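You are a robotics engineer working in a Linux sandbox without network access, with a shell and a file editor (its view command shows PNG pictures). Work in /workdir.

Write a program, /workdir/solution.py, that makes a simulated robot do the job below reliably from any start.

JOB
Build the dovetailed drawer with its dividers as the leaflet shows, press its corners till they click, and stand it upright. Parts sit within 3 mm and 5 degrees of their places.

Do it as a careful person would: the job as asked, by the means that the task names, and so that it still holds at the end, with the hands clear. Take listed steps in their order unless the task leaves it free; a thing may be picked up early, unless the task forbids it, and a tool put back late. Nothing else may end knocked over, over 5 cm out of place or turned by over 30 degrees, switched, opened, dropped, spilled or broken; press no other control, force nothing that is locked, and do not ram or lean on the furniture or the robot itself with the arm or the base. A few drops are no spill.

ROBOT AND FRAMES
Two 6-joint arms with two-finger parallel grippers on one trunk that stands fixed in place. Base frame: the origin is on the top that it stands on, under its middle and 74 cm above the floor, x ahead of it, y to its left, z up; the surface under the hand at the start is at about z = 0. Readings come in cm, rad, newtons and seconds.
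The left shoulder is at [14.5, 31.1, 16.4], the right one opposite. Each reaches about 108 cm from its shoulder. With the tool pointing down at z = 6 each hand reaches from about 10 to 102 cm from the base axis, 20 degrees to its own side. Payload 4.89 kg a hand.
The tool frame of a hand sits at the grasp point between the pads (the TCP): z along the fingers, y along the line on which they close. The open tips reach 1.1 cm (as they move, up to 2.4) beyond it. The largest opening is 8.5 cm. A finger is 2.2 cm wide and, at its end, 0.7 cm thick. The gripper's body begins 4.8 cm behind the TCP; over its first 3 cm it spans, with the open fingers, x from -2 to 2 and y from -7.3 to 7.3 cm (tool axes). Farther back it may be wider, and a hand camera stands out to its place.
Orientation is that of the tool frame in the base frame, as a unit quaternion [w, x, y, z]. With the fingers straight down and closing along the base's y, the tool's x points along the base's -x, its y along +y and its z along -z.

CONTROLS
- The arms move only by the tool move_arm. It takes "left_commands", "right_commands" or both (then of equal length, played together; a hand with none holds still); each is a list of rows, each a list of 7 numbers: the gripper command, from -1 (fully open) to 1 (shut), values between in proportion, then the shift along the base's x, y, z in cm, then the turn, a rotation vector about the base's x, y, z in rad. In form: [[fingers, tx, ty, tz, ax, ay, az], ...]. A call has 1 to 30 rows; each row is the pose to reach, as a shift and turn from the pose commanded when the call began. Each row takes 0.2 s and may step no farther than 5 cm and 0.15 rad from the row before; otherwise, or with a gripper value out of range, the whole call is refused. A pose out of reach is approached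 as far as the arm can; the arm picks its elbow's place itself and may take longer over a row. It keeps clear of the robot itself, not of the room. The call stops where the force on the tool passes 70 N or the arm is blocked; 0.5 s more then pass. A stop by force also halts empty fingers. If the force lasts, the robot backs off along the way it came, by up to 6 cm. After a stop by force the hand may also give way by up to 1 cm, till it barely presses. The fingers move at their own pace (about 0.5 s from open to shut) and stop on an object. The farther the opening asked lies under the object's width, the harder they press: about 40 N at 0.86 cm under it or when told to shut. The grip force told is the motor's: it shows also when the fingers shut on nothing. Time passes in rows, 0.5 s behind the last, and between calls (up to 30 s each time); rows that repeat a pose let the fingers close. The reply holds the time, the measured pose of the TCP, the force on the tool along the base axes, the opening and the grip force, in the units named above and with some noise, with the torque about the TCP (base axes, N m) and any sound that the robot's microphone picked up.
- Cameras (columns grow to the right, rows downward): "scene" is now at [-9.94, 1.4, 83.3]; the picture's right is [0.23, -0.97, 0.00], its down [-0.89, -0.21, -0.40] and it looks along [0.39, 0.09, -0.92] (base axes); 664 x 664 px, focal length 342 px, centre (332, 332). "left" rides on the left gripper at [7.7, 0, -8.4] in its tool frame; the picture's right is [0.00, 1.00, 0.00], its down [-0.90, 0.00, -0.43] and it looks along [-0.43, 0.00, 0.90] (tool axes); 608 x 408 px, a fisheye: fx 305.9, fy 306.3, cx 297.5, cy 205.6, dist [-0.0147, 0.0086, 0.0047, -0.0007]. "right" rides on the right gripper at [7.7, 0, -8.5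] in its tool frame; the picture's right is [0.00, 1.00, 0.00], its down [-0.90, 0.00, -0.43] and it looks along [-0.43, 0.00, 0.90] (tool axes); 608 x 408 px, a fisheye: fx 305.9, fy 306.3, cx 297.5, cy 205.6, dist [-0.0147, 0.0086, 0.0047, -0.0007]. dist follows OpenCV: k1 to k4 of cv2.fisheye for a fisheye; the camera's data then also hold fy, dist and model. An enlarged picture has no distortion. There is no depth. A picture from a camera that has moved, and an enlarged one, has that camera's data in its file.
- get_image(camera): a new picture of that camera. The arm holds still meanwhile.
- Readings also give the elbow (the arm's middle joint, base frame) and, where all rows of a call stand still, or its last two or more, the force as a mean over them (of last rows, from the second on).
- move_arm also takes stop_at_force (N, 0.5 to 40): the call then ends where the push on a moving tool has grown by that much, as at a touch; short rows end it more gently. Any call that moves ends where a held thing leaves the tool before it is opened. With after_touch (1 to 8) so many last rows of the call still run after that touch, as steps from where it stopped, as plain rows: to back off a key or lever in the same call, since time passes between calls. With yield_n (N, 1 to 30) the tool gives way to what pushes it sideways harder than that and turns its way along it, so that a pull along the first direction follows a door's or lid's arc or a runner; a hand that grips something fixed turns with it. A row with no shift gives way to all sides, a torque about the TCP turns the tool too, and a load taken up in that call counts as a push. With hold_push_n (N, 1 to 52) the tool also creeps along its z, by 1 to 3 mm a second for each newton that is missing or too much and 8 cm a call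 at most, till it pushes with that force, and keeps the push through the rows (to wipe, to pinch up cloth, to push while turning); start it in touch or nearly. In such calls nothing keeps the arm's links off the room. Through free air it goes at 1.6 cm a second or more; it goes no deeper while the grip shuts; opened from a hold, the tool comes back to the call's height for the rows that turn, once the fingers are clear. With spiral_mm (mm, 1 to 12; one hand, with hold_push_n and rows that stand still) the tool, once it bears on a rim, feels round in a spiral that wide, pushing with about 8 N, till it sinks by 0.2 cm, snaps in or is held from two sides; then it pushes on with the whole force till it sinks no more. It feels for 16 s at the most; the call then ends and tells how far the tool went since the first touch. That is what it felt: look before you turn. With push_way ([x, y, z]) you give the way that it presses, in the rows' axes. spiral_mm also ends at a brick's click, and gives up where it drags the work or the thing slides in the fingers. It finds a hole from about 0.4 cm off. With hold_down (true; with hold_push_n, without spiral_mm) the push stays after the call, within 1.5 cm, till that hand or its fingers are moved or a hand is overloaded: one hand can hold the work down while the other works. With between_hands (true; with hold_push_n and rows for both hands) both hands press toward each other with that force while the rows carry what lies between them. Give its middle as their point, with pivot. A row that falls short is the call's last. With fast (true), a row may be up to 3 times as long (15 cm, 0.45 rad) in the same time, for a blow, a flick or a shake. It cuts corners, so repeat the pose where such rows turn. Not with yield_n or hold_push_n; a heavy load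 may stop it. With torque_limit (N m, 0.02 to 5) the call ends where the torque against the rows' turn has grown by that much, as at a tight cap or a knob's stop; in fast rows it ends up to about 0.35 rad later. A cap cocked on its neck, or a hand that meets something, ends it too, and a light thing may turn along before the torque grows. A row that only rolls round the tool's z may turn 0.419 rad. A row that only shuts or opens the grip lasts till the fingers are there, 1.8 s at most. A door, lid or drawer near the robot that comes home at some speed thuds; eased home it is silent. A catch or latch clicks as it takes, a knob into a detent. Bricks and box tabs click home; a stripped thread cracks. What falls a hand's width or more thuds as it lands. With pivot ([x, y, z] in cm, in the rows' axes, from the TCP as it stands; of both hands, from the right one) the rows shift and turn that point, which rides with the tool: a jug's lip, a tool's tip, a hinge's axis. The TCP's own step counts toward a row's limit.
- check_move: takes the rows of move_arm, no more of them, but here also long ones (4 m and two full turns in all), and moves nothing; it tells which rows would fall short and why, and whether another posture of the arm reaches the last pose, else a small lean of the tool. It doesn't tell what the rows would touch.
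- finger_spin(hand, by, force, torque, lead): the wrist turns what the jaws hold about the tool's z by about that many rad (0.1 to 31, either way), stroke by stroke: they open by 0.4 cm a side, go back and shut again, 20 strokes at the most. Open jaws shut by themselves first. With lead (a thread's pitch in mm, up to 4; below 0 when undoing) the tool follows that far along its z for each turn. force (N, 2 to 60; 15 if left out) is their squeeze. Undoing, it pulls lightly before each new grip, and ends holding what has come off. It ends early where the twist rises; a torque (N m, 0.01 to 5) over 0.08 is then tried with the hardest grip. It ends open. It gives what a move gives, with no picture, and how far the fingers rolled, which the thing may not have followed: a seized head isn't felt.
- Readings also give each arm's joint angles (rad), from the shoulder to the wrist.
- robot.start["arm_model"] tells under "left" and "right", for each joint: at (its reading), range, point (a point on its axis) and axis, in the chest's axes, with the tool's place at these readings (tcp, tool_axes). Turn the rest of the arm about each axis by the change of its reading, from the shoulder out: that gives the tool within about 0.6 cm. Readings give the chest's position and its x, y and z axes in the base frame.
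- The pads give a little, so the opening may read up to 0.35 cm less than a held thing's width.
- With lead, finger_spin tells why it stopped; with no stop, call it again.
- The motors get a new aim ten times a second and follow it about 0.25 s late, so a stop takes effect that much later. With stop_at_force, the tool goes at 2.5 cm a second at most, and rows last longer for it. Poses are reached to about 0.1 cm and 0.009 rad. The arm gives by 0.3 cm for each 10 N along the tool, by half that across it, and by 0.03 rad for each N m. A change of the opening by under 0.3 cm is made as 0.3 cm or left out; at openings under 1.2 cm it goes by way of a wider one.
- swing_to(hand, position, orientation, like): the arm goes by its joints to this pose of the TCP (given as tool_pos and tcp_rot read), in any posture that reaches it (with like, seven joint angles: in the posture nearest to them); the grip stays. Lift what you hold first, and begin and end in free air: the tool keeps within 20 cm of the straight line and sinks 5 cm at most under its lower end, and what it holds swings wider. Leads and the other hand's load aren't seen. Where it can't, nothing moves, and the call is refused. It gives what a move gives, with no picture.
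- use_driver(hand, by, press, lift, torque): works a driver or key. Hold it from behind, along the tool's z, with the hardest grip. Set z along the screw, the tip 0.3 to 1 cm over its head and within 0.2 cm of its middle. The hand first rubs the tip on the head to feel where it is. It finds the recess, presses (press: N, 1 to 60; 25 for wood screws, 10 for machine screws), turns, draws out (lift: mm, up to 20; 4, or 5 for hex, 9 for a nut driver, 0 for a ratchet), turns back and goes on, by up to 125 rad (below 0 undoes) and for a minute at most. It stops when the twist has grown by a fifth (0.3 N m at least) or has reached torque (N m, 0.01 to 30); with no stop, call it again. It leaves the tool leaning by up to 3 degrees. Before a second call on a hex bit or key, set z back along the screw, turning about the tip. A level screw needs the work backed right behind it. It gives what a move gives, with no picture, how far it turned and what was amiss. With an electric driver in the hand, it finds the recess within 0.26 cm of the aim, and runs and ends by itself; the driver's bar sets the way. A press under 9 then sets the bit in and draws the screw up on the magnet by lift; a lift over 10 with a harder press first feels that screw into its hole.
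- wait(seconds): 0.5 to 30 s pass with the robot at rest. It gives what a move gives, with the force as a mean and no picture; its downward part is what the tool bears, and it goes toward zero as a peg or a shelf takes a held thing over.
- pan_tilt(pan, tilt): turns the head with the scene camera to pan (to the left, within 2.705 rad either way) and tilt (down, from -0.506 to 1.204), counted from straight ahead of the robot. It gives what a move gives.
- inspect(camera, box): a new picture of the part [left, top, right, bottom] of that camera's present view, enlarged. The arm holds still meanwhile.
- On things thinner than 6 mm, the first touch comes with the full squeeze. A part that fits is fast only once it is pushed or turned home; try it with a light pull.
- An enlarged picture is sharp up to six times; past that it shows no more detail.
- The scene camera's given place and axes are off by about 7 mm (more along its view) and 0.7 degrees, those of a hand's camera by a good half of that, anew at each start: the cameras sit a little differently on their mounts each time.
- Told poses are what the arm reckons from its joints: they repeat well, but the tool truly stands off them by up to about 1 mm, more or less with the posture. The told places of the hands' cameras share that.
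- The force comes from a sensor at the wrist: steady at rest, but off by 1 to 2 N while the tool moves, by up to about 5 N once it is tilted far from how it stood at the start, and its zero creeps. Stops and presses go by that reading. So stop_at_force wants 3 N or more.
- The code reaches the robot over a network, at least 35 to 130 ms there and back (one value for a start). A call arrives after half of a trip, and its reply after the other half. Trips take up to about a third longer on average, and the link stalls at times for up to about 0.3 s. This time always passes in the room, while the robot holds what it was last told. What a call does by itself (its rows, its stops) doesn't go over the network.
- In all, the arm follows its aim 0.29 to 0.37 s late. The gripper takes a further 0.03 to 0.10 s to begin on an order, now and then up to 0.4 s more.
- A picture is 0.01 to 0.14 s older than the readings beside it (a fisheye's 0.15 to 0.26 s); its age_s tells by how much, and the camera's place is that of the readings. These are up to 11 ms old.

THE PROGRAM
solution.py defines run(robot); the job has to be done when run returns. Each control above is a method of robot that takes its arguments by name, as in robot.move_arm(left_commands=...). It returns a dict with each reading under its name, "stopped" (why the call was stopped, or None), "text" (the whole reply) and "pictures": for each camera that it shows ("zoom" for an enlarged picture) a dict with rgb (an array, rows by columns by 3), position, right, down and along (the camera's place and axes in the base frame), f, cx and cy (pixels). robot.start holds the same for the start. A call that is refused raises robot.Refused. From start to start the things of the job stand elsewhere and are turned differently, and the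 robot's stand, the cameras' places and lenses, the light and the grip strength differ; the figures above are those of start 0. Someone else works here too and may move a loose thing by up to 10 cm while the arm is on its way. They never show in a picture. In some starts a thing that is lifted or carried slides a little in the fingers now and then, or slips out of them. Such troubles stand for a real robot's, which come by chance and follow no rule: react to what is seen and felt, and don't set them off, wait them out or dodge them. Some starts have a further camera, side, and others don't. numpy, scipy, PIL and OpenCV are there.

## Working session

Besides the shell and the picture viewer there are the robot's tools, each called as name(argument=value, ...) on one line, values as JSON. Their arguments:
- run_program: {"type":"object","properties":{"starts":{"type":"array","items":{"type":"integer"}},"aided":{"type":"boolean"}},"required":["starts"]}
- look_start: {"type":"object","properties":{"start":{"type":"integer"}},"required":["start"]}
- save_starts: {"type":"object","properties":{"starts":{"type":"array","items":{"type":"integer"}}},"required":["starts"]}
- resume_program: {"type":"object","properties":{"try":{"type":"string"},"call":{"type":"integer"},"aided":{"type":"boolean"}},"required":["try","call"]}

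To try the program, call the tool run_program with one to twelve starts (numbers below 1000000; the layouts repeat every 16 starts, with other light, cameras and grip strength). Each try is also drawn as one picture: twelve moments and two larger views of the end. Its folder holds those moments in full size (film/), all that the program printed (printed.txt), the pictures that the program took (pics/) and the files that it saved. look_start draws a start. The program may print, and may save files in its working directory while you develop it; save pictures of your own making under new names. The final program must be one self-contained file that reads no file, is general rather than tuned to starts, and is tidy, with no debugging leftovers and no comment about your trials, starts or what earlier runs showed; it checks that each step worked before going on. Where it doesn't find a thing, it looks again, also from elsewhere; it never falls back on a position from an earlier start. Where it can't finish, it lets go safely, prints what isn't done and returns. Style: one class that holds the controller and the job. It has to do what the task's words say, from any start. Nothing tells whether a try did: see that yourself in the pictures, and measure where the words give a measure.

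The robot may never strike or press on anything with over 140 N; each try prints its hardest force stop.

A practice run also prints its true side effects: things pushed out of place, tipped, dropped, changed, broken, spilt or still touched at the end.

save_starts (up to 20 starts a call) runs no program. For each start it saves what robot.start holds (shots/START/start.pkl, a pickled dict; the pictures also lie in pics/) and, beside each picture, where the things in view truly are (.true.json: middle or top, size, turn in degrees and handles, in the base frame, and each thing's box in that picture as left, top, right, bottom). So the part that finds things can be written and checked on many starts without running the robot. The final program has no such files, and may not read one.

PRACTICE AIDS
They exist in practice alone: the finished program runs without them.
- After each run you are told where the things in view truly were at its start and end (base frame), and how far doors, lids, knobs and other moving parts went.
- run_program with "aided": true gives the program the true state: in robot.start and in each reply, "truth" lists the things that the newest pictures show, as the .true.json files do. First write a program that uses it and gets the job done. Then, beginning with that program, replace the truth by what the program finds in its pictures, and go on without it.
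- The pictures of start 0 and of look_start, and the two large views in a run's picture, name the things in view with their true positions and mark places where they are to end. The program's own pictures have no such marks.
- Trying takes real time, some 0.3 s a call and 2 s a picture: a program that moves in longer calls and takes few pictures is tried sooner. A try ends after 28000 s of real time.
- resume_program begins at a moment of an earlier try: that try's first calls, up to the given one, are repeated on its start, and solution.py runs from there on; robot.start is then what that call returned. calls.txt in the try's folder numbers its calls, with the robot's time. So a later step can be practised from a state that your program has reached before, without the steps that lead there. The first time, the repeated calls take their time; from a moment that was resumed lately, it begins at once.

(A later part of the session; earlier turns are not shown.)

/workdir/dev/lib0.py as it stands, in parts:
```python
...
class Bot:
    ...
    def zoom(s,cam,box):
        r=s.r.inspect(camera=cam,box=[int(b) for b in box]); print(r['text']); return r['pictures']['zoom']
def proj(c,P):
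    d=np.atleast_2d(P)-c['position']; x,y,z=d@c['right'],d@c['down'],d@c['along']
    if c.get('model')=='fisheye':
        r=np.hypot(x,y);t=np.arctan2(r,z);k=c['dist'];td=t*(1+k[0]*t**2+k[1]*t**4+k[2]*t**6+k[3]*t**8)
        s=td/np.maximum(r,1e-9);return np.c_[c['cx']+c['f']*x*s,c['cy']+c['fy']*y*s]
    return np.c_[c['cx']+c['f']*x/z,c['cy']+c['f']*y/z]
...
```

```bash
cd /workdir; cat runs/008_start0/printed.txt
```

```text
[30, 25, 25] {'stopped': None, 'text': "left hand would fall short: row 1 (row 1: the arm would meet the robot's body; short by 13.8 cm and 0.314 rad; no clear posture reaches the last pose from here; it does with the tool turned by [-0.035, 0.227, -0.14] rad about the base axes)", 'left hand would fall short': "row 1 (row 1: the arm would meet the robot's body; short by 13.8 cm and 0.314 rad; no clear posture reaches the last pose from here; it does with the tool turned by [-0.035, 0.227, -0.14] rad about the base axes)"}
[30, 10, 15] {'stopped': None, 'text': 'every row is in reach', 'every row is in reach': ''}
[130, 10, 15] {'stopped': None, 'text': 'left hand would fall short: row 1 (row 1: joint 3 at its end (1 is at the shoulder); short by 44.4 cm and 0.0 rad; no clear posture reaches the last pose from here)', 'left hand would fall short': 'row 1 (row 1: joint 3 at its end (1 is at the shoulder); short by 44.4 cm and 0.0 rad; no clear posture reaches the last pose from here)'}
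[30, 10, -15] {'stopped': None, 'text': 'every row is in reach', 'every row is in reach': ''}
right go [ 35 -30  30] err [-0.05  0.06 -0.01] [ 0.004 -0.004  0.   ] [-0.051, -0.515, 0.0, 2.066, 1.555, 1.567, -0.049] []
left go [35 15 25] err [-0.07 -0.01  0.  ] [ 0.004 -0.002  0.   ] [0.408, -0.264, 0.0, 2.046, 1.782, 1.574, 0.408] []
                               7.3 [-0.02  0.03  0.  ] [0 0 0] [-0.2, 0.2, -0.4]
[0.02 0.   0.  ]               8.2 [-0.04  0.03  0.  ] [0 0 0] [0.1, 0.0, -0.5]
[0.02 0.   0.  ]               9.1 [-0.06  0.03  0.  ] [0 0 0] [-0.1, 0.5, -0.5]
[0.02 0.   0.  ]               10.0 [ 0.01  0.04 -0.01] [0 0 0] [0.0, 0.1, -0.8]
[0.02 0.   0.  ]               10.8 [-0.01  0.04 -0.01] [0 0 0] [-0.4, 0.3, -0.7]
[0.02 0.   0.  ]               11.7 [-0.03  0.04 -0.01] [0 0 0] [-0.2, 0.1, -0.5]
[0.02 0.   0.  ]               12.7 [-0.05  0.04 -0.01] [0 0 0] [-0.5, 0.2, -0.3]
[0.02 0.   0.  ]               13.6 [-0.07  0.04 -0.01] [0 0 0] [-0.2, 0.2, -0.6]
[0.02 0.   0.  ]               14.5 [ 0.01  0.05 -0.01] [0 0 0] [0.0, 0.0, -0.5]
[0.02 0.   0.  ]               15.4 [-0.01  0.04 -0.01] [0 0 0] [-0.1, 0.2, -1.0]
[0.02 0.   0.  ]               16.2 [-0.03  0.04 -0.01] [0 0 0] [-0.2, 0.8, -1.0]
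[0.02 0.   0.  ]               17.1 [-0.04 -0.04 -0.02] [0 0 0] [0.1, 0.7, -0.4]
[0.02 0.   0.  ]               18.0 [-0.06 -0.03 -0.01] [0 0 0] [0.1, 0.8, -0.7]
[-0.02  0.    0.  ]            18.9 [-0.04 -0.03 -0.01] [0 0 0] [-0.1, 0.7, -0.7]
[-0.02  0.    0.  ]            19.8 [-0.02 -0.03 -0.01] [0 0 0] [0.0, 0.3, -0.5]
[-0.02  0.    0.  ]            20.7 [-0.   -0.03 -0.01] [0 0 0] [-0.1, 0.3, -0.5]
[-0.02  0.    0.  ]            21.6 [ 0.02 -0.03 -0.01] [0 0 0] [-0.2, 0.4, -0.8]
[-0.02  0.    0.  ]            22.4 [ 0.04 -0.04 -0.01] [0 0 0] [-0.3, 0.6, -0.6]
[-0.02  0.    0.  ]            23.3 [-0.03  0.02  0.  ] [0 0 0] [0.3, 0.3, 0.0]
[-0.02  0.    0.  ]            24.2 [-0.01  0.01  0.  ] [0 0 0] [0.1, 0.4, -0.1]
[-0.02  0.    0.  ]            25.1 [0.01 0.01 0.  ] [0 0 0] [0.2, 0.3, 0.0]
[-0.02  0.    0.  ]            26.0 [0.03 0.01 0.  ] [0 0 0] [0.1, 0.4, -0.2]
[-0.02  0.    0.  ]            26.9 [-0.04  0.02  0.  ] [0 0 0] [0.3, 1.0, -0.5]
[-0.02  0.    0.  ]            27.7 [0.   0.02 0.  ] [0 0 0] [0.3, 0.6, -0.1]
[-0.02  0.    0.  ]            28.6 [0.02 0.02 0.  ] [0 0 0] [0.3, 0.8, -0.4]
[0.   0.02 0.  ]               29.5 [ 0.02 -0.    0.  ] [0 0 0] [0.1, 0.5, -0.4]
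[0.   0.02 0.  ]               30.4 [ 0.02 -0.02  0.  ] [0 0 0] [-0.1, 0.7, -0.6]
[0.   0.02 0.  ]               31.3 [-0.01  0.03  0.  ] [0 0 0] [-0.5, 1.2, -0.2]
[0.   0.02 0.  ]               32.2 [-0.01  0.01  0.  ] [0 0 0] [-0.4, 0.5, -0.1]
[0.   0.02 0.  ]               33.1 [-0.01 -0.01  0.  ] [0 0 0] [-0.2, 0.9, 0.1]
[0.   0.02 0.  ]               34.0 [-0.01 -0.03  0.  ] [0 0 0] [-0.4, 1.0, -0.1]
[0.   0.02 0.  ]               34.9 [-0.01 -0.05  0.  ] [0 0 0] [0.0, 0.9, 0.0]
[0.   0.02 0.  ]               35.7 [-0.03  0.03  0.  ] [0 0 0] [-0.6, 0.7, 0.2]
[0.   0.02 0.  ]               36.6 [-0.03 -0.    0.  ] [0 0 0] [-0.6, 0.3, 0.1]
[0.   0.02 0.  ]               37.6 [-0.03 -0.02  0.  ] [0 0 0] [-0.2, 0.6, -0.2]
[0. 0. 0.][0.002 0.    0.   ]  38.5 [-0.03 -0.02  0.  ] [-2  0  0] [-0.8, 0.5, -0.3]
[0. 0. 0.][0.002 0.    0.   ]  39.4 [-0.03 -0.02  0.  ] [-4  0  0] [-0.5, 0.4, -0.3]
[0. 0. 0.][0.002 0.    0.   ]  40.3 [-0.03 -0.02 -0.01] [2 2 0] [0.2, 1.3, 0.1]
[0. 0. 0.][0.002 0.    0.   ]  41.2 [-0.03 -0.02  0.  ] [0 2 0] [0.1, 1.3, -0.1]
[0. 0. 0.][0.002 0.    0.   ]  42.1 [-0.03 -0.03  0.  ] [-2  2  0] [-0.1, 1.6, 0.0]
[0. 0. 0.][0.002 0.    0.   ]  42.9 [-0.03 -0.02  0.  ] [-4  2  0] [-0.2, 1.7, 0.5]
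[0. 0. 0.][0.002 0.    0.   ]  43.8 [-0.03 -0.02  0.  ] [-6  2  0] [-0.4, 1.3, 0.0]
[0. 0. 0.][0.002 0.    0.   ]  44.7 [-0.03 -0.03 -0.01] [2 4 0] [0.1, 0.2, 0.2]
[0. 0. 0.][0.002 0.    0.   ]  45.6 [-0.02 -0.03  0.  ] [0 4 0] [0.0, 0.7, 0.1]
[0. 0. 0.][0.002 0.    0.   ]  46.5 [-0.02 -0.03  0.  ] [-2  4  0] [0.2, 0.4, 0.0]
[0. 0. 0.][0.002 0.    0.   ]  47.3 [-0.02 -0.03  0.  ] [-4  4  0] [0.1, 0.3, 0.3]
[0. 0. 0.][0.002 0.    0.   ]  48.2 [-0.04 -0.03 -0.01] [ 2 -4  0] [-0.3, 0.9, -0.6]
[0. 0. 0.][-0.002  0.     0.   ] 49.1 [-0.06  0.01 -0.01] [ 2 -2  0] [-0.8, 0.5, -0.8]
[0. 0. 0.][-0.002  0.     0.   ] 50.0 [-0.06  0.01 -0.01] [ 4 -2  0] [-0.7, 0.4, -0.5]
[0. 0. 0.][-0.002  0.     0.   ] 50.9 [-0.05  0.03  0.  ] [-2 -4  0] [-0.8, 1.4, -0.1]
[0. 0. 0.][-0.002  0.     0.   ] 51.8 [-0.06  0.02 -0.01] [ 0 -4  0] [-0.8, 1.4, -0.3]
[0. 0. 0.][-0.002  0.     0.   ] 52.7 [-0.06  0.02 -0.01] [ 2 -4  0] [-0.7, 1.7, 0.1]
[0. 0. 0.][-0.002  0.     0.   ] 53.5 [-0.06  0.02 -0.01] [ 4 -4  0] [-0.5, 1.6, -0.3]
[0. 0. 0.][-0.002  0.     0.   ] 54.4 [-0.06  0.02 -0.01] [ 6 -4  0] [-0.7, 1.4, 0.1]
[0. 0. 0.][-0.002  0.     0.   ] 55.3 [-0.04  0.04 -0.01] [0 2 0] [-0.2, 0.7, -0.2]
[0. 0. 0.][-0.002  0.     0.   ] 56.2 [-0.04  0.03 -0.01] [2 2 0] [-0.1, 0.7, -0.2]
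[0. 0. 0.][-0.002  0.     0.   ] 57.1 [-0.04  0.03 -0.01] [4 2 0] [-0.3, 0.8, -0.2]
[0. 0. 0.][-0.002  0.     0.   ] 58.0 [-0.04  0.04 -0.01] [-4  0  0] [-0.7, 0.5, 0.4]
[0. 0. 0.][-0.002  0.     0.   ] 58.9 [-0.04  0.04 -0.01] [-2  0  0] [-1.1, 0.2, 0.1]
[0. 0. 0.][0.    0.003 0.   ]  59.7 [-0.04  0.04 -0.01] [-2 -3  0] [-1.0, 0.3, 0.3]
[0. 0. 0.][0.    0.003 0.   ]  60.6 [-0.04  0.04 -0.01] [-4  0  0] [-0.2, 1.3, -0.4]
[0. 0. 0.][0.    0.003 0.   ]  61.5 [-0.03  0.04 -0.01] [-4 -3  0] [0.0, 1.4, -0.5]
[0. 0. 0.][0.    0.003 0.   ]  62.4 [-0.03  0.04 -0.01] [-4 -6  0] [0.1, 1.2, -0.5]
[0. 0. 0.][0.    0.003 0.   ]  63.3 [-0.03  0.04 -0.02] [-4 -9  0] [0.2, 1.0, -0.7]
[0. 0. 0.][0.    0.003 0.   ]  64.2 [-0.03  0.04 -0.03] [4 2 0] [-0.3, 0.6, -0.6]
[0. 0. 0.][0.    0.003 0.   ]  65.0 [-0.02  0.04 -0.02] [ 4 -3  0] [-0.6, 0.8, -0.4]
[0. 0. 0.][0.    0.003 0.   ]  65.9 [-0.01  0.04 -0.02] [2 2 0] [-0.3, 0.8, -0.7]
[ 0.   0.  -0.3]               66.8 [ 0.    0.04 -0.04] [2 4 0] [-0.5, 0.6, -0.5]
[ 0.   0.  -0.3]               67.7 [0.   0.05 0.03] [2 2 0] [-1.1, 0.2, 0.0]
[ 0.   0.  -0.3]               68.6 [ 0.01  0.03 -0.01] [2 2 0] [-0.1, 1.1, -0.5]
[ 0.   0.  -0.3]               69.5 [-0.01  0.06 -0.01] [2 4 0] [0.1, 1.0, -0.1]
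[ 0.   0.  -0.3]               70.3 [ 0.    0.06 -0.04] [2 4 0] [-0.1, 0.4, -0.1]
[ 0.   0.  -0.3]               71.2 [0.01 0.04 0.03] [2 2 0] [0.7, 0.7, -0.6]
[ 0.   0.  -0.3]               72.1 [ 0.01  0.03 -0.03] [2 2 0] [0.5, 1.1, 0.3]
[ 0.   0.  -0.3]               73.0 [0.   0.04 0.01] [2 2 0] [-0.7, 1.0, 0.0]
[ 0.  0. -1.]                  74.3 [0.01 0.03 0.02] [2 2 0] [-0.3, 0.4, -0.2]
[ 0.  0. -1.]                  75.5 [0.01 0.06 0.  ] [2 4 0] [-0.6, 0.6, -0.7]
[ 0.  0. -1.]                  76.8 [0.03 0.05 0.  ] [2 2 0] [0.1, 1.4, 0.4]
[ 0.  0. -1.]                  78.1 [0.   0.05 0.06] [2 2 0] [-0.1, 0.6, -0.5]
```

```bash
cd /workdir; cat > dev/geo.py <<'EOF'
import itertools
from types import SimpleNamespace as Record

import cv2
import numpy as np
from scipy.spatial import ConvexHull
from scipy.spatial.transform import Rotation

# ---------------------------------------------------------------- rigid motions (cm, rad)

X, Y, Z = np.eye(3)


def pose(place=(0, 0, 0), axes=None):
    matrix = np.eye(4)
    matrix[:3, 3] = place
    if axes is not None:
        matrix[:3, :3] = axes
    return matrix


def shift(x=0.0, y=0.0, z=0.0):
    return pose((x, y, z))


def turn(vector, about=(0, 0, 0)):
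    """Rotation by a rotation vector about a point."""
    axes = Rotation.from_rotvec(vector).as_matrix()
    return pose(np.asarray(about) - axes @ about, axes)


def spin(axis, degrees, about=(0, 0, 0)):
    return turn(np.asarray(axis) * np.radians(degrees), about)


def inverse(matrix):
    return pose(-matrix[:3, :3].T @ matrix[:3, 3], matrix[:3, :3].T)


def apply(matrix, points):
    return np.asarray(points, float) @ matrix[:3, :3].T + matrix[:3, 3]


def difference(start, end, point=(0, 0, 0)):
    """Shift of a body's point and turn of the body (base axes) from one pose to another."""
    angle = Rotation.from_matrix(end[:3, :3] @ start[:3, :3].T).as_rotvec()
    return np.r_[apply(end, point) - apply(start, point), angle]


def moved(matrix, step, point=(0, 0, 0)):
    """The pose after such a shift and turn."""
    return pose(step[:3]) @ turn(step[3:], apply(matrix, point)) @ matrix


def heading(vector):
    return np.degrees(np.arctan2(vector[1], vector[0]))


# ---------------------------------------------------------------- solids


def block(xs, ys, zs):
    return np.array(list(itertools.product(xs, ys, zs)), float)


def solid(pieces, spacing=0.5):
    """A union of convex pieces (each given by its corners), with samples along its true edges."""
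    faces, segments = [], []
    for corners in pieces:
        hull = ConvexHull(corners)
        faces.append(np.unique(hull.equations.round(6), axis=0))
        for i, (triangle, others) in enumerate(zip(hull.simplices, hull.neighbors)):
            for k, j in enumerate(others):
                if j > i and hull.equations[i, :3] @ hull.equations[j, :3] < 0.999:
                    segments.append(corners[np.delete(triangle, k)])
    most = max(map(len, faces))
    planes = np.array([np.vstack([f, np.repeat(f[:1], most - len(f), 0)]) for f in faces])
    samples = []
    for a, b in segments:
        length = np.linalg.norm(b - a)
        count = max(2, int(round(length / spacing))) if length > 0.3 else 0
        samples += [np.r_[a + (b - a) * (i + 0.5) / count, (b - a) / length, length / count / 2]
                    for i in range(count)]
    samples = np.array(samples)
    across = np.cross(samples[:, 3:6], [0.53, 0.61, 0.59])
    across /= np.linalg.norm(across, axis=1, keepdims=True)
    filled = np.zeros(len(samples))
    for angle in np.arange(24) * np.pi / 12:
        probe = samples[:, :3] + 0.01 * (np.cos(angle) * across + np.sin(angle) * np.cross(samples[:, 3:6], across))
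        filled += (planes[..., :3] @ probe.T + planes[..., 3:]).max(1).min(0) < 1e-5
    samples = samples[(abs(filled - 12) > 1) & (filled < 23)]
    samples = samples[np.unique(samples[:, :3].round(2), axis=0, return_index=True)[1]]
    corners = np.vstack(pieces)
    low, high = corners.min(0), corners.max(0)
    return Record(planes=planes, points=samples[:, :3], tangents=samples[:, 3:6], reach=samples[:, 6],
                  middle=(low + high) / 2, box=block(*zip(low, high)))


def hidden(shape, place, points, eye):
    """Which points the solid hides from the eye."""
    back = inverse(place)
    points, eye = apply(back, points), apply(back, eye)
    normals, offsets = shape.planes[..., :3], shape.planes[..., 3:] + 0.004
    start, slope = normals @ points.T + offsets, normals @ (eye - points).T
    with np.errstate(divide="ignore", invalid="ignore"):
        crossing = -start / slope
    enter = np.where(slope < 0, crossing, 0).max(1)
    leave = np.where(slope >= 0, crossing, 1).min(1)
    return (np.maximum(enter, 0) < np.minimum(leave, 1)).any(0)


# ---------------------------------------------------------------- pictures


def project(view, points):
    local = apply(inverse(view.pose), points)
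    return local[..., :2] / np.maximum(local[..., 2:], 1e-3) * view.f + view.centre


def sample(image, pixels):
    flat = pixels.reshape(len(pixels), -1, 2).astype(np.float32)
    values = cv2.remap(image, flat[..., 0], flat[..., 1], cv2.INTER_LINEAR, borderMode=cv2.BORDER_REPLICATE)
    return values.reshape(pixels.shape[:-1] + image.shape[2:])


def visible_edges(view, body, scenery):
    """The edge samples of a body that the view shows: place, pixel, pixel normal, pixel half length."""
    shape = body.shape
    points = apply(body.pose, shape.points)
    pixels = project(view, points)
    ends = project(view, points + shape.tangents @ body.pose[:3, :3].T * shape.reach[:, None]) - pixels
    reach = np.linalg.norm(ends, axis=1)
    depth = apply(inverse(view.pose), points)[:, 2]
    keep = (depth > 3) & (reach > 1) & (pixels > 6).all(1) & (pixels < np.array(view.image.shape[1::-1]) - 7).all(1)
    for other in [body] + [b for b in scenery if b is not body] + view.screens:
        index = np.flatnonzero(keep)
        keep[index] = ~hidden(other.shape, other.pose, points[index], view.pose[:3, 3])
    normals = ends[keep][:, ::-1] * [1, -1] / reach[keep, None]
    return Record(points=points[keep], pixels=pixels[keep], normals=normals, reach=reach[keep],
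                  scale=view.f / depth[keep], index=np.flatnonzero(keep))


def edge_profiles(view, edges, span):
    """Colour contrast across each edge sample, for pixel offsets from -span to span."""
    offsets = np.arange(-span - 1, span + 2)
    along = edges.normals[:, ::-1] * [-1, 1] * np.minimum(edges.reach, 14)[:, None] * 0.85
    grid = (edges.pixels[:, None, None] + offsets[:, None, None] * edges.normals[:, None, None]
            + np.linspace(-1, 1, 11)[:, None] * along[:, None, None])
    colours = sample(view.image, grid).mean(2)
    return np.linalg.norm(colours[:, 2:] - colours[:, :-2], axis=2)


def match_edges(view, edges, radius):
    """Offset (px) and trust of the picture edge that best answers each sample within the radius (cm)."""
    window = np.maximum(radius * edges.scale, 2.0)[:, None]
    span = int(min(window.max(), 40)) + 4
    contrast = edge_profiles(view, edges, span)
    offsets = np.arange(-span + 1, span)
    left, middle, right = contrast[:, :-2], contrast[:, 1:-1], contrast[:, 2:]
    peaks = (middle >= left) & (middle > right) & (abs(offsets) <= window + 0.5)
    merit = peaks * np.sqrt(middle) * np.exp(-(offsets / window) ** 2)
    rows, best = np.arange(len(merit)), merit.argmax(1)
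    left, middle, right = left[rows, best], middle[rows, best], right[rows, best]
    found = offsets[best] + 0.5 * (left - right) / np.minimum(left - 2 * middle + right, -1e-6)
    floor = np.percentile(contrast, 25, axis=1)
    strength = np.maximum(middle - floor - view.grain, 0) * (merit[rows, best] > 0)
    return np.clip(found, -span, span), strength ** 2 / (strength ** 2 + (3 * view.grain) ** 2)


def lonely(edge_sets):
    """Trust in each sample: low where another edge runs close beside it and blurs into it."""
    pixels, normals, reach = (np.concatenate([getattr(e, k) for e in edge_sets]) for k in ("pixels", "normals", "reach"))
    result = []
    for edges in edge_sets:
        gap = pixels[None] - edges.pixels[:, None]
        across = abs(np.einsum("ijk,ik->ij", gap, edges.normals))
        along = abs(gap[..., 0] * edges.normals[:, 1:] - gap[..., 1] * edges.normals[:, :1])
        close = (across > 0.7) & (across < 4.5) & (along < reach + 1) & (abs(edges.normals @ normals.T) > 0.9)
        result.append(np.where(close.any(1), 0.08, 1.0))
    return result


def fit(views, bodies, scenery=(), radii=(0.2, 0.12, 0.07, 0.05), mounts=()):
    """Moves the bodies (and the cameras, within their own doubt) till their edges lie on the pictures' edges.

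    Bodies, stances and mounts each have a pose and a doubt: the spread of shift and turn, in their own axes,
    about where they are on entry.  Each body is left with the share of its edges that were found."""
    stances = list({id(v.stance): v.stance for v in views}.values())
    unknowns = list(bodies) + stances + list(mounts)
    slot = {id(u): slice(6 * i, 6 * i + 6) for i, u in enumerate(unknowns)}
    pivots = [b.shape.middle for b in bodies] + [np.zeros(3)] * (len(unknowns) - len(bodies))
    priors = [u.pose.copy() for u in unknowns]
    everything = list(bodies) + list(scenery)

    def levers(points, gradient, centre):
        return np.hstack([gradient, np.cross(points - centre, gradient)])

    for radius in radii:
        rows, errors, trusts, spreads, owners = [], [], [], [], []
        for view in views:
            view.pose = view.stance.pose @ view.mount.pose
            sets = [visible_edges(view, body, everything) for body in bodies]
            for number, (body, edges, clear) in enumerate(zip(bodies, sets, lonely(sets))):
                if len(edges.points) == 0:
                    continue
                found, trust = match_edges(view, edges, radius)
                slant = np.einsum("ij,ij->i", edges.normals, edges.pixels - view.centre) / view.f
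                gradient = np.c_[edges.normals, -slant] @ view.pose[:3, :3].T * edges.scale[:, None]
                row = np.zeros((len(found), 6 * len(unknowns)))
                row[:, slot[id(body)]] = levers(edges.points, gradient, apply(body.pose, body.shape.middle))
                row[:, slot[id(view.stance)]] = -levers(edges.points, gradient, view.stance.pose[:3, 3])
                if id(view.mount) in slot:
                    local = levers(edges.points, gradient, view.pose[:3, 3]).reshape(-1, 2, 3)
                    row[:, slot[id(view.mount)]] = -(local @ view.stance.pose[:3, :3]).reshape(-1, 6)
                rows.append(row)
                errors.append(found)
                trusts.append(np.c_[trust, clear])
                spreads.append(np.c_[np.hypot(0.6, 0.012 * edges.scale), np.hypot(0.5, 0.3 * radius * edges.scale)])
                owners.append(np.full(len(found), number))
        if not rows:
            for body in bodies:
                body.share, body.seen = 0.0, 0
            return
        rows, errors, trusts, spreads, owners = map(np.concatenate, (rows, errors, trusts, spreads, owners))
        belief, pull = np.zeros((rows.shape[1],) * 2), np.zeros(rows.shape[1])
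        for unknown, pivot, prior in zip(unknowns, pivots, priors):
            axes = np.kron(np.eye(2), prior[:3, :3])
            k = slot[id(unknown)]
            belief[k, k] = axes @ np.diag(np.asarray(unknown.doubt, float) ** -2) @ axes.T
            pull[k] = belief[k, k] @ difference(unknown.pose, prior, pivot)
        step = np.zeros(rows.shape[1])
        for loose in (3, 2, 1, 1, 1):
            inlier = 1 / (1 + ((errors - rows @ step) / (loose * spreads[:, 1])) ** 2) ** 2
            weighted = rows.T * (trusts.prod(1) * inlier / spreads[:, 0] ** 2)
            information = weighted @ rows + belief
            step = np.linalg.solve(information, weighted @ errors + pull)
        for unknown, pivot in zip(unknowns, pivots):
            unknown.pose = moved(unknown.pose, step[slot[id(unknown)]], pivot)
    for view in views:
        view.pose = view.stance.pose @ view.mount.pose
    good = (abs(errors - rows @ step) < 2 * spreads[:, 1]) * trusts[:, 0]
    spread = np.sqrt(np.diag(np.linalg.inv(information)))
    for number, body in enumerate(bodies):
        mine = owners == number
        body.seen = int(mine.sum())
        body.share = float(good[mine].mean()) if body.seen else 0.0
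        body.spread = spread[slot[id(body)]]


def search(views, body, steps, scenery=(), blur=0.1):
    """Moves a body by the one of the steps (shift and turn, base axes) that lays its edges on the most contrast."""
    steps = np.asarray(steps, float)
    score = np.zeros(len(steps))
    centre = apply(body.pose, body.shape.middle)
    turns = Rotation.from_rotvec(steps[:, 3:]).as_matrix()
    for view in views:
        edges = visible_edges(view, body, scenery)
        if len(edges.points) == 0:
            continue
        pick = slice(None, None, len(edges.points) // 250 + 1)
        sigma = max(0.5 * blur * np.median(edges.scale), 0.8)
        smooth = cv2.GaussianBlur(view.image, (0, 0), sigma)
        dx, dy = (cv2.Sobel(smooth, cv2.CV_32F, *order) * (sigma / 4) for order in ((1, 0), (0, 1)))
        tensor = np.dstack([(dx * dx).sum(2), (dx * dy).sum(2), (dy * dy).sum(2)])
        nx, ny = edges.normals[pick].T
        for k in range(0, len(steps), 2000):
            points = (edges.points[pick] - centre) @ turns[k:k + 2000].transpose(0, 2, 1) + centre + steps[k:k + 2000, None, :3]
            t = sample(tensor, project(view, points))
            across = t[..., 0] * nx * nx + 2 * t[..., 1] * nx * ny + t[..., 2] * ny * ny
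            aligned = np.sqrt(np.maximum(3 * across - 2 * (t[..., 0] + t[..., 2]), 0))
            score[k:k + 2000] += (aligned / (aligned + 12)).sum(1) * pick.step
    body.pose = moved(body.pose, steps[score.argmax()], body.shape.middle)
    return score.max()


def lattice(*axes):
    """All sums of steps along the given (direction of six numbers, half range, pitch)."""
    steps = np.zeros((1, 6))
    for direction, half, pitch in axes:
        count = int(round(half / pitch))
        steps = (steps[:, None] + np.outer(np.arange(-count, count + 1) * pitch, direction)).reshape(-1, 6)
    return steps


def make_view(picture, stance, mount):
    image = picture["rgb"].astype(np.float32)
    smooth = cv2.GaussianBlur(image, (0, 0), 0.8)
    band = cv2.blur(smooth, (9, 1))
    grain = np.percentile(np.linalg.norm(band[2:] - band[:-2], axis=2), 50)
    return Record(image=smooth, stance=stance, mount=mount, pose=stance.pose @ mount.pose, f=picture["f"],
                  centre=np.array([picture["cx"], picture["cy"]]) - 0.5, grain=max(1.5 * grain, 1.2), screens=[])


def camera_pose(picture):
    axes = Rotation.from_matrix(np.c_[picture["right"], picture["down"], picture["along"]]).as_matrix()
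    return pose(picture["position"], axes)
EOF
cat > dev/models.py <<'EOF'
from geo import *
# Drawer frame: x from front to back, y from its underside to its open top, z from its left side to its right.
HEIGHT, WIDTH, INSIDE, THICK = 5.6, 18.9, 9.3, 1.0
GROOVE, GROOVE_DEPTH = (0.95, 1.43), 0.42
PLAY = 0.035
DADOS, DADO_WIDTH, DADO_DEPTH = (WIDTH / 2 - 2.92, WIDTH / 2 + 2.92), 0.68, 0.4
SLOTS = (-3.2, 3.2)
WALLS = {"front": Record(way=-1, thick=1.4, flare=0.175, tails=((0.815, 2.325), (3.275, 4.785))),
         "back": Record(way=1, thick=1.0, flare=0.167, tails=((0.815, 4.585),))}


def side_pieces(outer, inner):
    floor = inner + np.sign(outer - inner) * GROOVE_DEPTH
    xs = (-INSIDE - 0 + PLAY, INSIDE - PLAY)
    pieces = [block(xs, (0, HEIGHT), (outer, floor)), block(xs, (0, GROOVE[0]), (floor, inner)),
              block(xs, (GROOVE[1], HEIGHT), (floor, inner))]
    for wall in WALLS.values():
        for low, high in wall.tails:
            pieces.append(np.vstack([block([wall.way * xs[1]], (low, high), (outer, inner)),
                                     block([wall.way * (INSIDE + wall.thick)], (low - wall.flare, high + wall.flare), (outer, inner))]))
    return pieces


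def wall_pieces(wall):
    def depth(*values):
        return [wall.way * (INSIDE + v) for v in values]

    zs = (THICK, WIDTH - THICK)
    pieces = [block(depth(GROOVE_DEPTH, wall.thick), (0, HEIGHT), zs), block(depth(0, GROOVE_DEPTH), (0, GROOVE[0]), zs)]
    cuts = [zs[0]] + [z + s * DADO_WIDTH / 2 for z in DADOS for s in (-1, 1)] + [zs[1]]
    pieces += [block(depth(0, GROOVE_DEPTH), (GROOVE[1], HEIGHT), cuts[i:i + 2]) for i in (0, 2, 4)]
    cuts = [(0, 0)] + [(y + s * PLAY, y + s * (PLAY + wall.flare)) for tail in wall.tails for y, s in zip(tail, (-1, 1))] + [(HEIGHT, HEIGHT)]
    for low, high in zip(cuts[::2], cuts[1::2]):
        for root, tip, way in ((zs[0], 0, 1), (zs[1], WIDTH, -1)):
            pieces.append(np.vstack([block(depth(d), (low[k] + ease, high[k] - ease), levels)
                                     for ease, levels in ((0, (root, tip + way * 0.12)), (0.12, [tip]))
                                     for k, d in enumerate((ease, wall.thick - ease))]))
    return pieces


def knob_piece():
    angles = np.arange(8) * np.pi / 4
    return np.array([[-INSIDE - d, 2.95 + 0.95 * np.cos(a), WIDTH / 2 + 0.95 * np.sin(a)] for a in angles for d in (1.4, 3.0)])


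BOTTOM_Y = sum(GROOVE) / 2
def bottom_pieces():
    def plate(x, z, half):
        return block((-x, x), (BOTTOM_Y - half, BOTTOM_Y + half), (WIDTH / 2 - z, WIDTH / 2 + z))
    return [np.vstack([plate(9.25, 8.5, 0.2), plate(9.25, 8.85, 0.1)]),
            np.vstack([plate(9.3, 7.5, 0.2), plate(9.25, 8.4, 0.2), plate(9.65, 7.5, 0.1), plate(9.5, 8.4, 0.1)])]


def divider_pieces(half, slots, way):
    """Own frame: x along it, y across it, z up from its lower edge; way tells which edge is slotted."""
    def bar(xs, low, high):
        return np.vstack([block(xs, (-0.3, 0.3), (low + 0.1 * (low == 0), high - 0.1 * (high == 3.8))),
                          block(xs, (-0.2, 0.2), (low, high))])
    cuts = [-half] + [x + s * 0.34 for x in slots for s in (-1, 1)] + [half]
    return [bar(cuts[i:i + 2], *((0, 3.8) if i % 2 == 0 else (0, 1.9) if way > 0 else (1.9, 3.8))) for i in range(5)]


SHAPES = {"left side": solid(side_pieces(0, THICK)), "right side": solid(side_pieces(WIDTH, WIDTH - THICK)),
          "front": solid(wall_pieces(WALLS["front"])), "back": solid(wall_pieces(WALLS["back"])),
          "bottom": solid(bottom_pieces()), "long": solid(divider_pieces(9.65, SLOTS, 1)),
          "short": solid(divider_pieces(8.4, (-2.92, 2.92), -1))}
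EOF
cat > dev/dbg.py <<'EOF'
import json, numpy as np, cv2
from PIL import Image
from geo import *
def loadpic(f):
    p={k:(np.array(v) if isinstance(v,list) else v) for k,v in json.load(open(f[:-4]+'.json')).items()}
    p['rgb']=np.array(Image.open(f).convert('RGB')); return p
def overlay(view,bodies,scenery=(),k=1,gain=1.0):
    im=np.clip(view.image*gain,0,255).astype(np.uint8)
    if k!=1: im=cv2.resize(im,None,fx=k,fy=k,interpolation=cv2.INTER_CUBIC)
    cols=[(0,255,255),(255,0,255),(255,255,0),(0,255,0),(80,120,255),(255,80,80)]
    for i,b in enumerate(bodies):
        e=visible_edges(view,b,list(bodies)+list(scenery))
        for p,n,r in zip(e.pixels,e.normals,e.reach):
            t=np.array([-n[1],n[0]])*r*0.45
            a,c=((p-t+.5)*k-.5)*16,((p+t+.5)*k-.5)*16
            cv2.line(im,tuple(a.astype(int).tolist()),tuple(c.astype(int).tolist()),cols[i%6],1,cv2.LINE_AA,4)
    return im
def tile(ims,cols,out='/workdir/pics/m.png'):
    h=max(i.shape[0] for i in ims);w=max(i.shape[1] for i in ims);rows=(len(ims)+cols-1)//cols
    M=np.zeros((rows*h,cols*w,3),np.uint8)
    for k,i in enumerate(ims): M[(k//cols)*h:(k//cols)*h+i.shape[0],(k%cols)*w:(k%cols)*w+i.shape[1]]=i
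    Image.fromarray(M).save(out)
def residuals(views,body,scenery=(),radius=0.1,minn=2):
    """mean offset of each straight model edge, in cm along the model axis nearest to the picture normal"""
    out={}
    for v in views:
        e=visible_edges(v,body,scenery)
        if not len(e.points): continue
        f,t=match_edges(v,e,radius); c=lonely([e])[0]
        slant=np.einsum("ij,ij->i",e.normals,e.pixels-v.centre)/v.f
        g=np.c_[e.normals,-slant]@v.pose[:3,:3].T@body.pose[:3,:3]*e.scale[:,None]
        for i,j in enumerate(e.index):
            if t[i]<0.5 or c[i]<1: continue
            p=body.shape.points[j];d=body.shape.tangents[j];ax=int(abs(d).argmax())
            foot=p-d*(p[ax]/d[ax]) if abs(d[ax])>.999 else p.round(0)
            a=int(abs(g[i]).argmax())
            out.setdefault(('xyz'[ax],tuple(np.round(foot,2).tolist()),'xyz'[a],round(float(np.sort(abs(g[i]))[1]/abs(g[i][a])),0)),[]).append((f[i]/g[i][a],p[a]))
    for k,l in sorted(out.items()):
        l=np.array(l)
        if len(l)>=minn: print(k,len(l),'model %.3f off %.3f sd %.3f'%(l[:,1].mean(),np.median(l[:,0]),l[:,0].std()))
EOF
cat > dev/t1.py <<'EOF'
import glob,time
t=time.time()
from models import *
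from dbg import *
print(time.time()-t,{k:len(s.points) for k,s in SHAPES.items()})
E=np.eye(6)
mount=Record(pose=np.eye(4),doubt=[.4]*3+[.007]*3)
def V(f):
    p=loadpic(f); return make_view(p,Record(pose=camera_pose(p),doubt=[.02]*3+[.0005]*3),mount)
fs=sorted(glob.glob('/workdir/runs/005_start0/pics/*zoom.png')); f6=sorted(glob.glob('/workdir/runs/006_start0/pics/*zoom.png'))
vs=[V(f) for f in fs+f6[:5]]
def lay(name,c,yaw,R,z):
    s=SHAPES[name]; T=spin(Z,yaw)@R; T[:3,3]=0
    m=apply(T,s.middle); T[:3,3]=np.array([c[0],c[1],z])-m
    return Record(shape=s,pose=T,name=name)
flat=np.eye(4); wall=spin(Y,90)
bodies=[lay('left side',[31.9,9.3],156,flat,.7),lay('front',[30.4,31.5],4,wall,.7),lay('back',[29.2,40.9],6,wall,.5),lay('right side',[25.7,57],140,flat,.5)]
own=[vs[0:2],vs[2:4]+[vs[9],vs[11],vs[12]],vs[4:6]+[vs[8],vs[10]],vs[6:8]]
for b,w in zip(bodies,own):
    p0=apply(b.pose,b.shape.middle)
    t=time.time();search(w[:2],b,lattice((E[0],.8,.1),(E[1],.8,.1),(E[5],.02,.01)),blur=.15)
    print(b.name,apply(b.pose,b.shape.middle)-p0,time.time()-t)
    b.doubt=[1,1,.01,.001,.001,.05] if 'side' in b.name else [.01,1,1,.05,.001,.001]
t=time.time()
for i in range(2): fit(vs,bodies,mounts=[mount],radii=(.3,.2,.2,.12,.07,.05))
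print(time.time()-t,difference(np.eye(4),mount.pose))
for b,w in zip(bodies,own):
    print(b.name,apply(b.pose,b.shape.middle),heading(b.pose[:3,0 if 'side' in b.name else 2]),b.share,b.seen)
    residuals(w,b)
tile([overlay(v,bodies,gain=1.4) for v in vs[:12]],4)
EOF
cd dev; python3 t1.py; cat ../runs/005_start0/pics/*zoom.json | head -c 600
```

```text
0.8891379833221436 {'left side': 431, 'right side': 431, 'front': 558, 'back': 486, 'bottom': 300, 'long': 380, 'short': 340}
left side [-7.10542736e-15  0.00000000e+00  0.00000000e+00] 0.24129319190979004
front [ 0.  -0.5  0. ] 0.1817457675933838
back [-0.1  0.1  0. ] 0.15796494483947754
right side [0.1 0.  0. ] 0.12313127517700195
0.9068329334259033 [-0.03887477  0.10319278 -0.86367641  0.00672139  0.0017967  -0.00127447]
left side [31.86234222  9.32000715  0.71063077] 156.43144752753736 0.8664459140246151 131
('x', (-10.0, 1.0, 1.0), 'y', 0.0) 3 model 0.727 off -0.003 sd 0.006
('x', (-10.0, 5.0, 1.0), 'y', 0.0) 3 model 4.873 off 0.007 sd 0.007
('x', (0.0, 0.0, 1.0), 'y', 0.0) 10 model 0.000 off -0.003 sd 0.002
('x', (0.0, 1.43, 1.0), 'y', 0.0) 15 model 1.430 off 0.000 sd 0.001
('x', (0.0, 5.6, 1.0), 'y', 0.0) 12 model 5.600 off 0.002 sd 0.002
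('x', (10.0, 1.0, 1.0), 'y', 0.0) 2 model 0.731 off -0.010 sd 0.008
('x', (10.0, 5.0, 1.0), 'y', 0.0) 2 model 4.668 off 0.007 sd 0.008
('y', (-10.7, 0.0, 1.0), 'x', 0.0) 8 model -10.700 off -0.001 sd 0.001
('y', (-9.26, 0.0, 1.0), 'x', 0.0) 4 model -9.265 off -0.002 sd 0.006
('y', (9.26, 0.0, 1.0), 'x', 0.0) 2 model 9.265 off 0.016 sd 0.002
('y', (10.3, 0.0, 1.0), 'x', 0.0) 8 model 10.300 off -0.001 sd 0.000
('z', (-9.26, 0.0, 0.0), 'x', 0.0) 2 model -9.265 off 0.031 sd 0.011
('z', (-9.26, 5.6, 0.0), 'x', 0.0) 2 model -9.265 off 0.033 sd 0.016
front [30.26849759 31.4686166   0.70107093] -1.279555881865728 0.6692315480532546 429
('x', (-10.0, 1.0, 0.0), 'z', 0.0) 5 model 0.072 off -0.052 sd 0.044
('x', (-10.0, 1.0, 1.0), 'z', 0.0) 3 model 1.000 off -0.004 sd 0.003
('x', (-10.0, 1.0, 19.0), 'z', 0.0) 4 model 18.840 off 0.024 sd 0.046
('x', (-10.0, 2.0, 19.0), 'z', 0.0) 2 model 18.780 off 0.015 sd 0.007
('x', (-10.0, 3.0, 0.0), 'z', 0.0) 7 model 0.051 off -0.001 sd 0.034
('x', (-10.0, 3.0, 19.0), 'z', 0.0) 6 model 18.860 off 0.001 sd 0.026
('x', (-10.0, 5.0, 0.0), 'z', 0.0) 5 model 0.072 off -0.047 sd 0.047
('x', (-10.0, 5.0, 1.0), 'z', 0.0) 3 model 1.000 off 0.003 sd 0.001
('x', (-10.0, 5.0, 19.0), 'y', 0.0) 5 model 4.956 off 0.004 sd 0.033
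('x', (-10.0, 5.0, 19.0), 'z', 0.0) 2 model 18.840 off 0.018 sd 0.010
('x', (0.0, 1.43, 17.9), 'y', 1.0) 2 model 1.430 off 0.006 sd 0.003
('x', (0.0, 5.6, 18.78), 'y', 0.0) 3 model 5.600 off 0.027 sd 0.002
('y', (-10.7, 0.0, 1.0), 'z', 0.0) 8 model 1.000 off -0.009 sd 0.012
('y', (-10.7, 0.0, 17.9), 'z', 1.0) 8 model 17.900 off 0.006 sd 0.003
('y', (-10.58, 0.0, 0.0), 'z', 0.0) 4 model 0.000 off 0.009 sd 0.005
('y', (-10.58, 0.0, 18.9), 'z', 0.0) 3 model 18.900 off 0.001 sd 0.008
('y', (-10.58, 0.0, 18.9), 'z', 1.0) 4 model 18.900 off -0.055 sd 0.006
('y', (-9.42, 0.0, 18.9), 'z', 1.0) 6 model 18.900 off -0.006 sd 0.032
('y', (-9.3, 0.0, 1.0), 'z', 0.0) 6 model 1.000 off -0.000 sd 0.012
('y', (-9.3, 0.0, 17.9), 'z', 1.0) 3 model 17.900 off -0.003 sd 0.001
('z', (-10.7, 0.0, 0.0), 'y', 0.0) 41 model 0.000 off 0.003 sd 0.003
('z', (-10.7, 0.0, 0.0), 'y', 1.0) 36 model 0.000 off -0.001 sd 0.004
('z', (-10.7, 0.6, 0.0), 'y', 0.0) 4 model 0.605 off -0.011 sd 0.002
('z', (-10.7, 0.6, 0.0), 'y', 1.0) 2 model 0.605 off -0.018 sd 0.000
('z', (-10.7, 2.54, 0.0), 'y', 0.0) 6 model 2.535 off 0.017 sd 0.012
('z', (-10.7, 3.06, 0.0), 'y', 0.0) 6 model 3.065 off -0.021 sd 0.007
('z', (-10.7, 5.0, 0.0), 'y', 0.0) 6 model 4.995 off 0.012 sd 0.012
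('z', (-10.7, 5.6, 0.0), 'y', 0.0) 51 model 5.600 off -0.002 sd 0.009
('z', (-10.7, 5.6, 0.0), 'y', 1.0) 22 model 5.600 off 0.003 sd 0.002
('z', (-9.3, 0.78, 0.0), 'y', 0.0) 2 model 0.780 off 0.021 sd 0.007
('z', (-9.3, 4.82, 0.0), 'y', 0.0) 2 model 4.820 off -0.003 sd 0.001
('z', (-9.3, 5.6, 0.0), 'y', 0.0) 13 model 5.600 off 0.004 sd 0.003
('z', (-9.3, 5.6, 0.0), 'y', 1.0) 19 model 5.600 off -0.011 sd 0.013
back [29.09198361 40.94350357  0.4874212 ] 6.086178694917936 0.7125935771491467 420
('x', (0.0, 0.0, 18.78), 'y', 0.0) 2 model 0.000 off 0.003 sd 0.002
('x', (0.0, 0.12, 18.9), 'y', 0.0) 2 model 0.120 off -0.038 sd 0.003
('x', (0.0, 1.43, 17.9), 'y', 0.0) 2 model 1.430 off -0.017 sd 0.010
('x', (0.0, 5.48, 18.9), 'y', 0.0) 2 model 5.480 off 0.083 sd 0.001
('x', (0.0, 5.6, 6.19), 'y', 1.0) 2 model 5.600 off -0.027 sd 0.025
('x', (0.0, 5.6, 12.71), 'y', 1.0) 2 model 5.600 off -0.058 sd 0.027
('x', (0.0, 5.6, 18.78), 'y', 0.0) 2 model 5.600 off 0.002 sd 0.002
('y', (9.3, 0.0, 6.87), 'z', 0.0) 8 model 6.870 off 0.047 sd 0.002
('y', (9.3, 0.0, 12.03), 'z', 0.0) 8 model 12.030 off 0.000 sd 0.000
('y', (9.3, 0.0, 17.9), 'z', 1.0) 6 model 17.900 off 0.022 sd 0.001
('y', (9.3, 0.0, 18.78), 'z', 0.0) 4 model 18.780 off -0.001 sd 0.003
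('y', (9.3, 0.0, 18.78), 'z', 1.0) 4 model 18.780 off -0.018 sd 0.005
('y', (9.42, 0.0, 0.0), 'z', 0.0) 4 model 0.000 off -0.044 sd 0.001
('y', (9.42, 0.0, 18.9), 'z', 0.0) 4 model 18.900 off 0.008 sd 0.011
('y', (9.42, 0.0, 18.9), 'z', 1.0) 4 model 18.900 off -0.024 sd 0.004
('y', (10.18, 0.0, 18.9), 'z', 1.0) 4 model 18.900 off 0.038 sd 0.036
('y', (10.3, 0.0, 17.9), 'z', 1.0) 4 model 17.900 off 0.046 sd 0.030
('z', (9.3, 0.0, 0.0), 'y', 0.0) 52 model 0.000 off 0.001 sd 0.002
('z', (9.3, 0.78, 0.0), 'y', 0.0) 6 model 0.780 off 0.004 sd 0.003
('z', (9.3, 0.95, 0.0), 'y', 0.0) 10 model 0.950 off -0.012 sd 0.002
('z', (9.3, 1.43, 0.0), 'y', 0.0) 42 model 1.430 off 0.001 sd 0.001
('z', (9.3, 4.62, 0.0), 'y', 0.0) 6 model 4.620 off -0.008 sd 0.001
('z', (9.3, 5.6, 0.0), 'y', 0.0) 48 model 5.600 off 0.000 sd 0.003
('z', (9.72, 0.95, 0.0), 'y', 0.0) 12 model 0.950 off -0.019 sd 0.013
('z', (9.72, 1.43, 0.0), 'y', 0.0) 10 model 1.430 off 0.005 sd 0.002
('z', (9.72, 5.6, 0.0), 'y', 0.0) 4 model 5.600 off 0.023 sd 0.013
right side [25.70678399 57.00641294  0.50114624] 139.37374591712853 0.9702981155494164 87
('x', (-10.0, 1.0, 19.0), 'y', 0.0) 3 model 0.727 off -0.012 sd 0.007
('x', (-10.0, 5.0, 19.0), 'y', 0.0) 3 model 4.873 off -0.002 sd 0.004
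('x', (0.0, 0.0, 18.9), 'y', 0.0) 10 model 0.000 off 0.000 sd 0.002
('x', (0.0, 5.6, 18.9), 'y', 0.0) 10 model 5.600 off -0.000 sd 0.004
('x', (10.0, 1.0, 19.0), 'y', 0.0) 2 model 0.731 off -0.007 sd 0.007
('x', (10.0, 5.0, 19.0), 'y', 0.0) 2 model 4.668 off 0.007 sd 0.007
('y', (-10.7, 0.0, 18.9), 'x', 0.0) 8 model -10.700 off -0.001 sd 0.006
('y', (10.3, 0.0, 18.9), 'x', 0.0) 8 model 10.300 off 0.000 sd 0.001
('z', (-9.26, 0.0, 0.0), 'x', 0.0) 2 model -9.265 off 0.037 sd 0.007
('z', (-9.26, 5.6, 0.0), 'x', 0.0) 2 model -9.265 off 0.011 sd 0.007
{"position": [22.66, 13.31, 23.27], "right": [-0.0012, 1.0, 0.0029], "down": [1.0, 0.0012, -0.0002], "along": [-0.0002, 0.0029, -1.0], "f": 1651.5, "cx": 306.8, "cy": 296.1, "age_s": 0.226}{"position": [40.99, 5.29, 23.18], "right": [-0.0005, 1.0, -0.0047], "down": [1.0, 0.0005, -0.0002], "along": [-0.0002, -0.0047, -1.0], "f": 1651.5, "cx": 300.8, "cy": 301.6, "age_s": 0.24}{"position": [39.23, 32.15, 23.4], "right": [-0.0019, 1.0, -0.0073], "down": [1.0, 0.0018, 0.0014], "along": [0.0014, -0.0073, -1.0], "f": 1653.6, "cx": 295.3, "cy": 296.1, "age_s": 0.243}{"position": [21.53, 30.87, 23.41]
```

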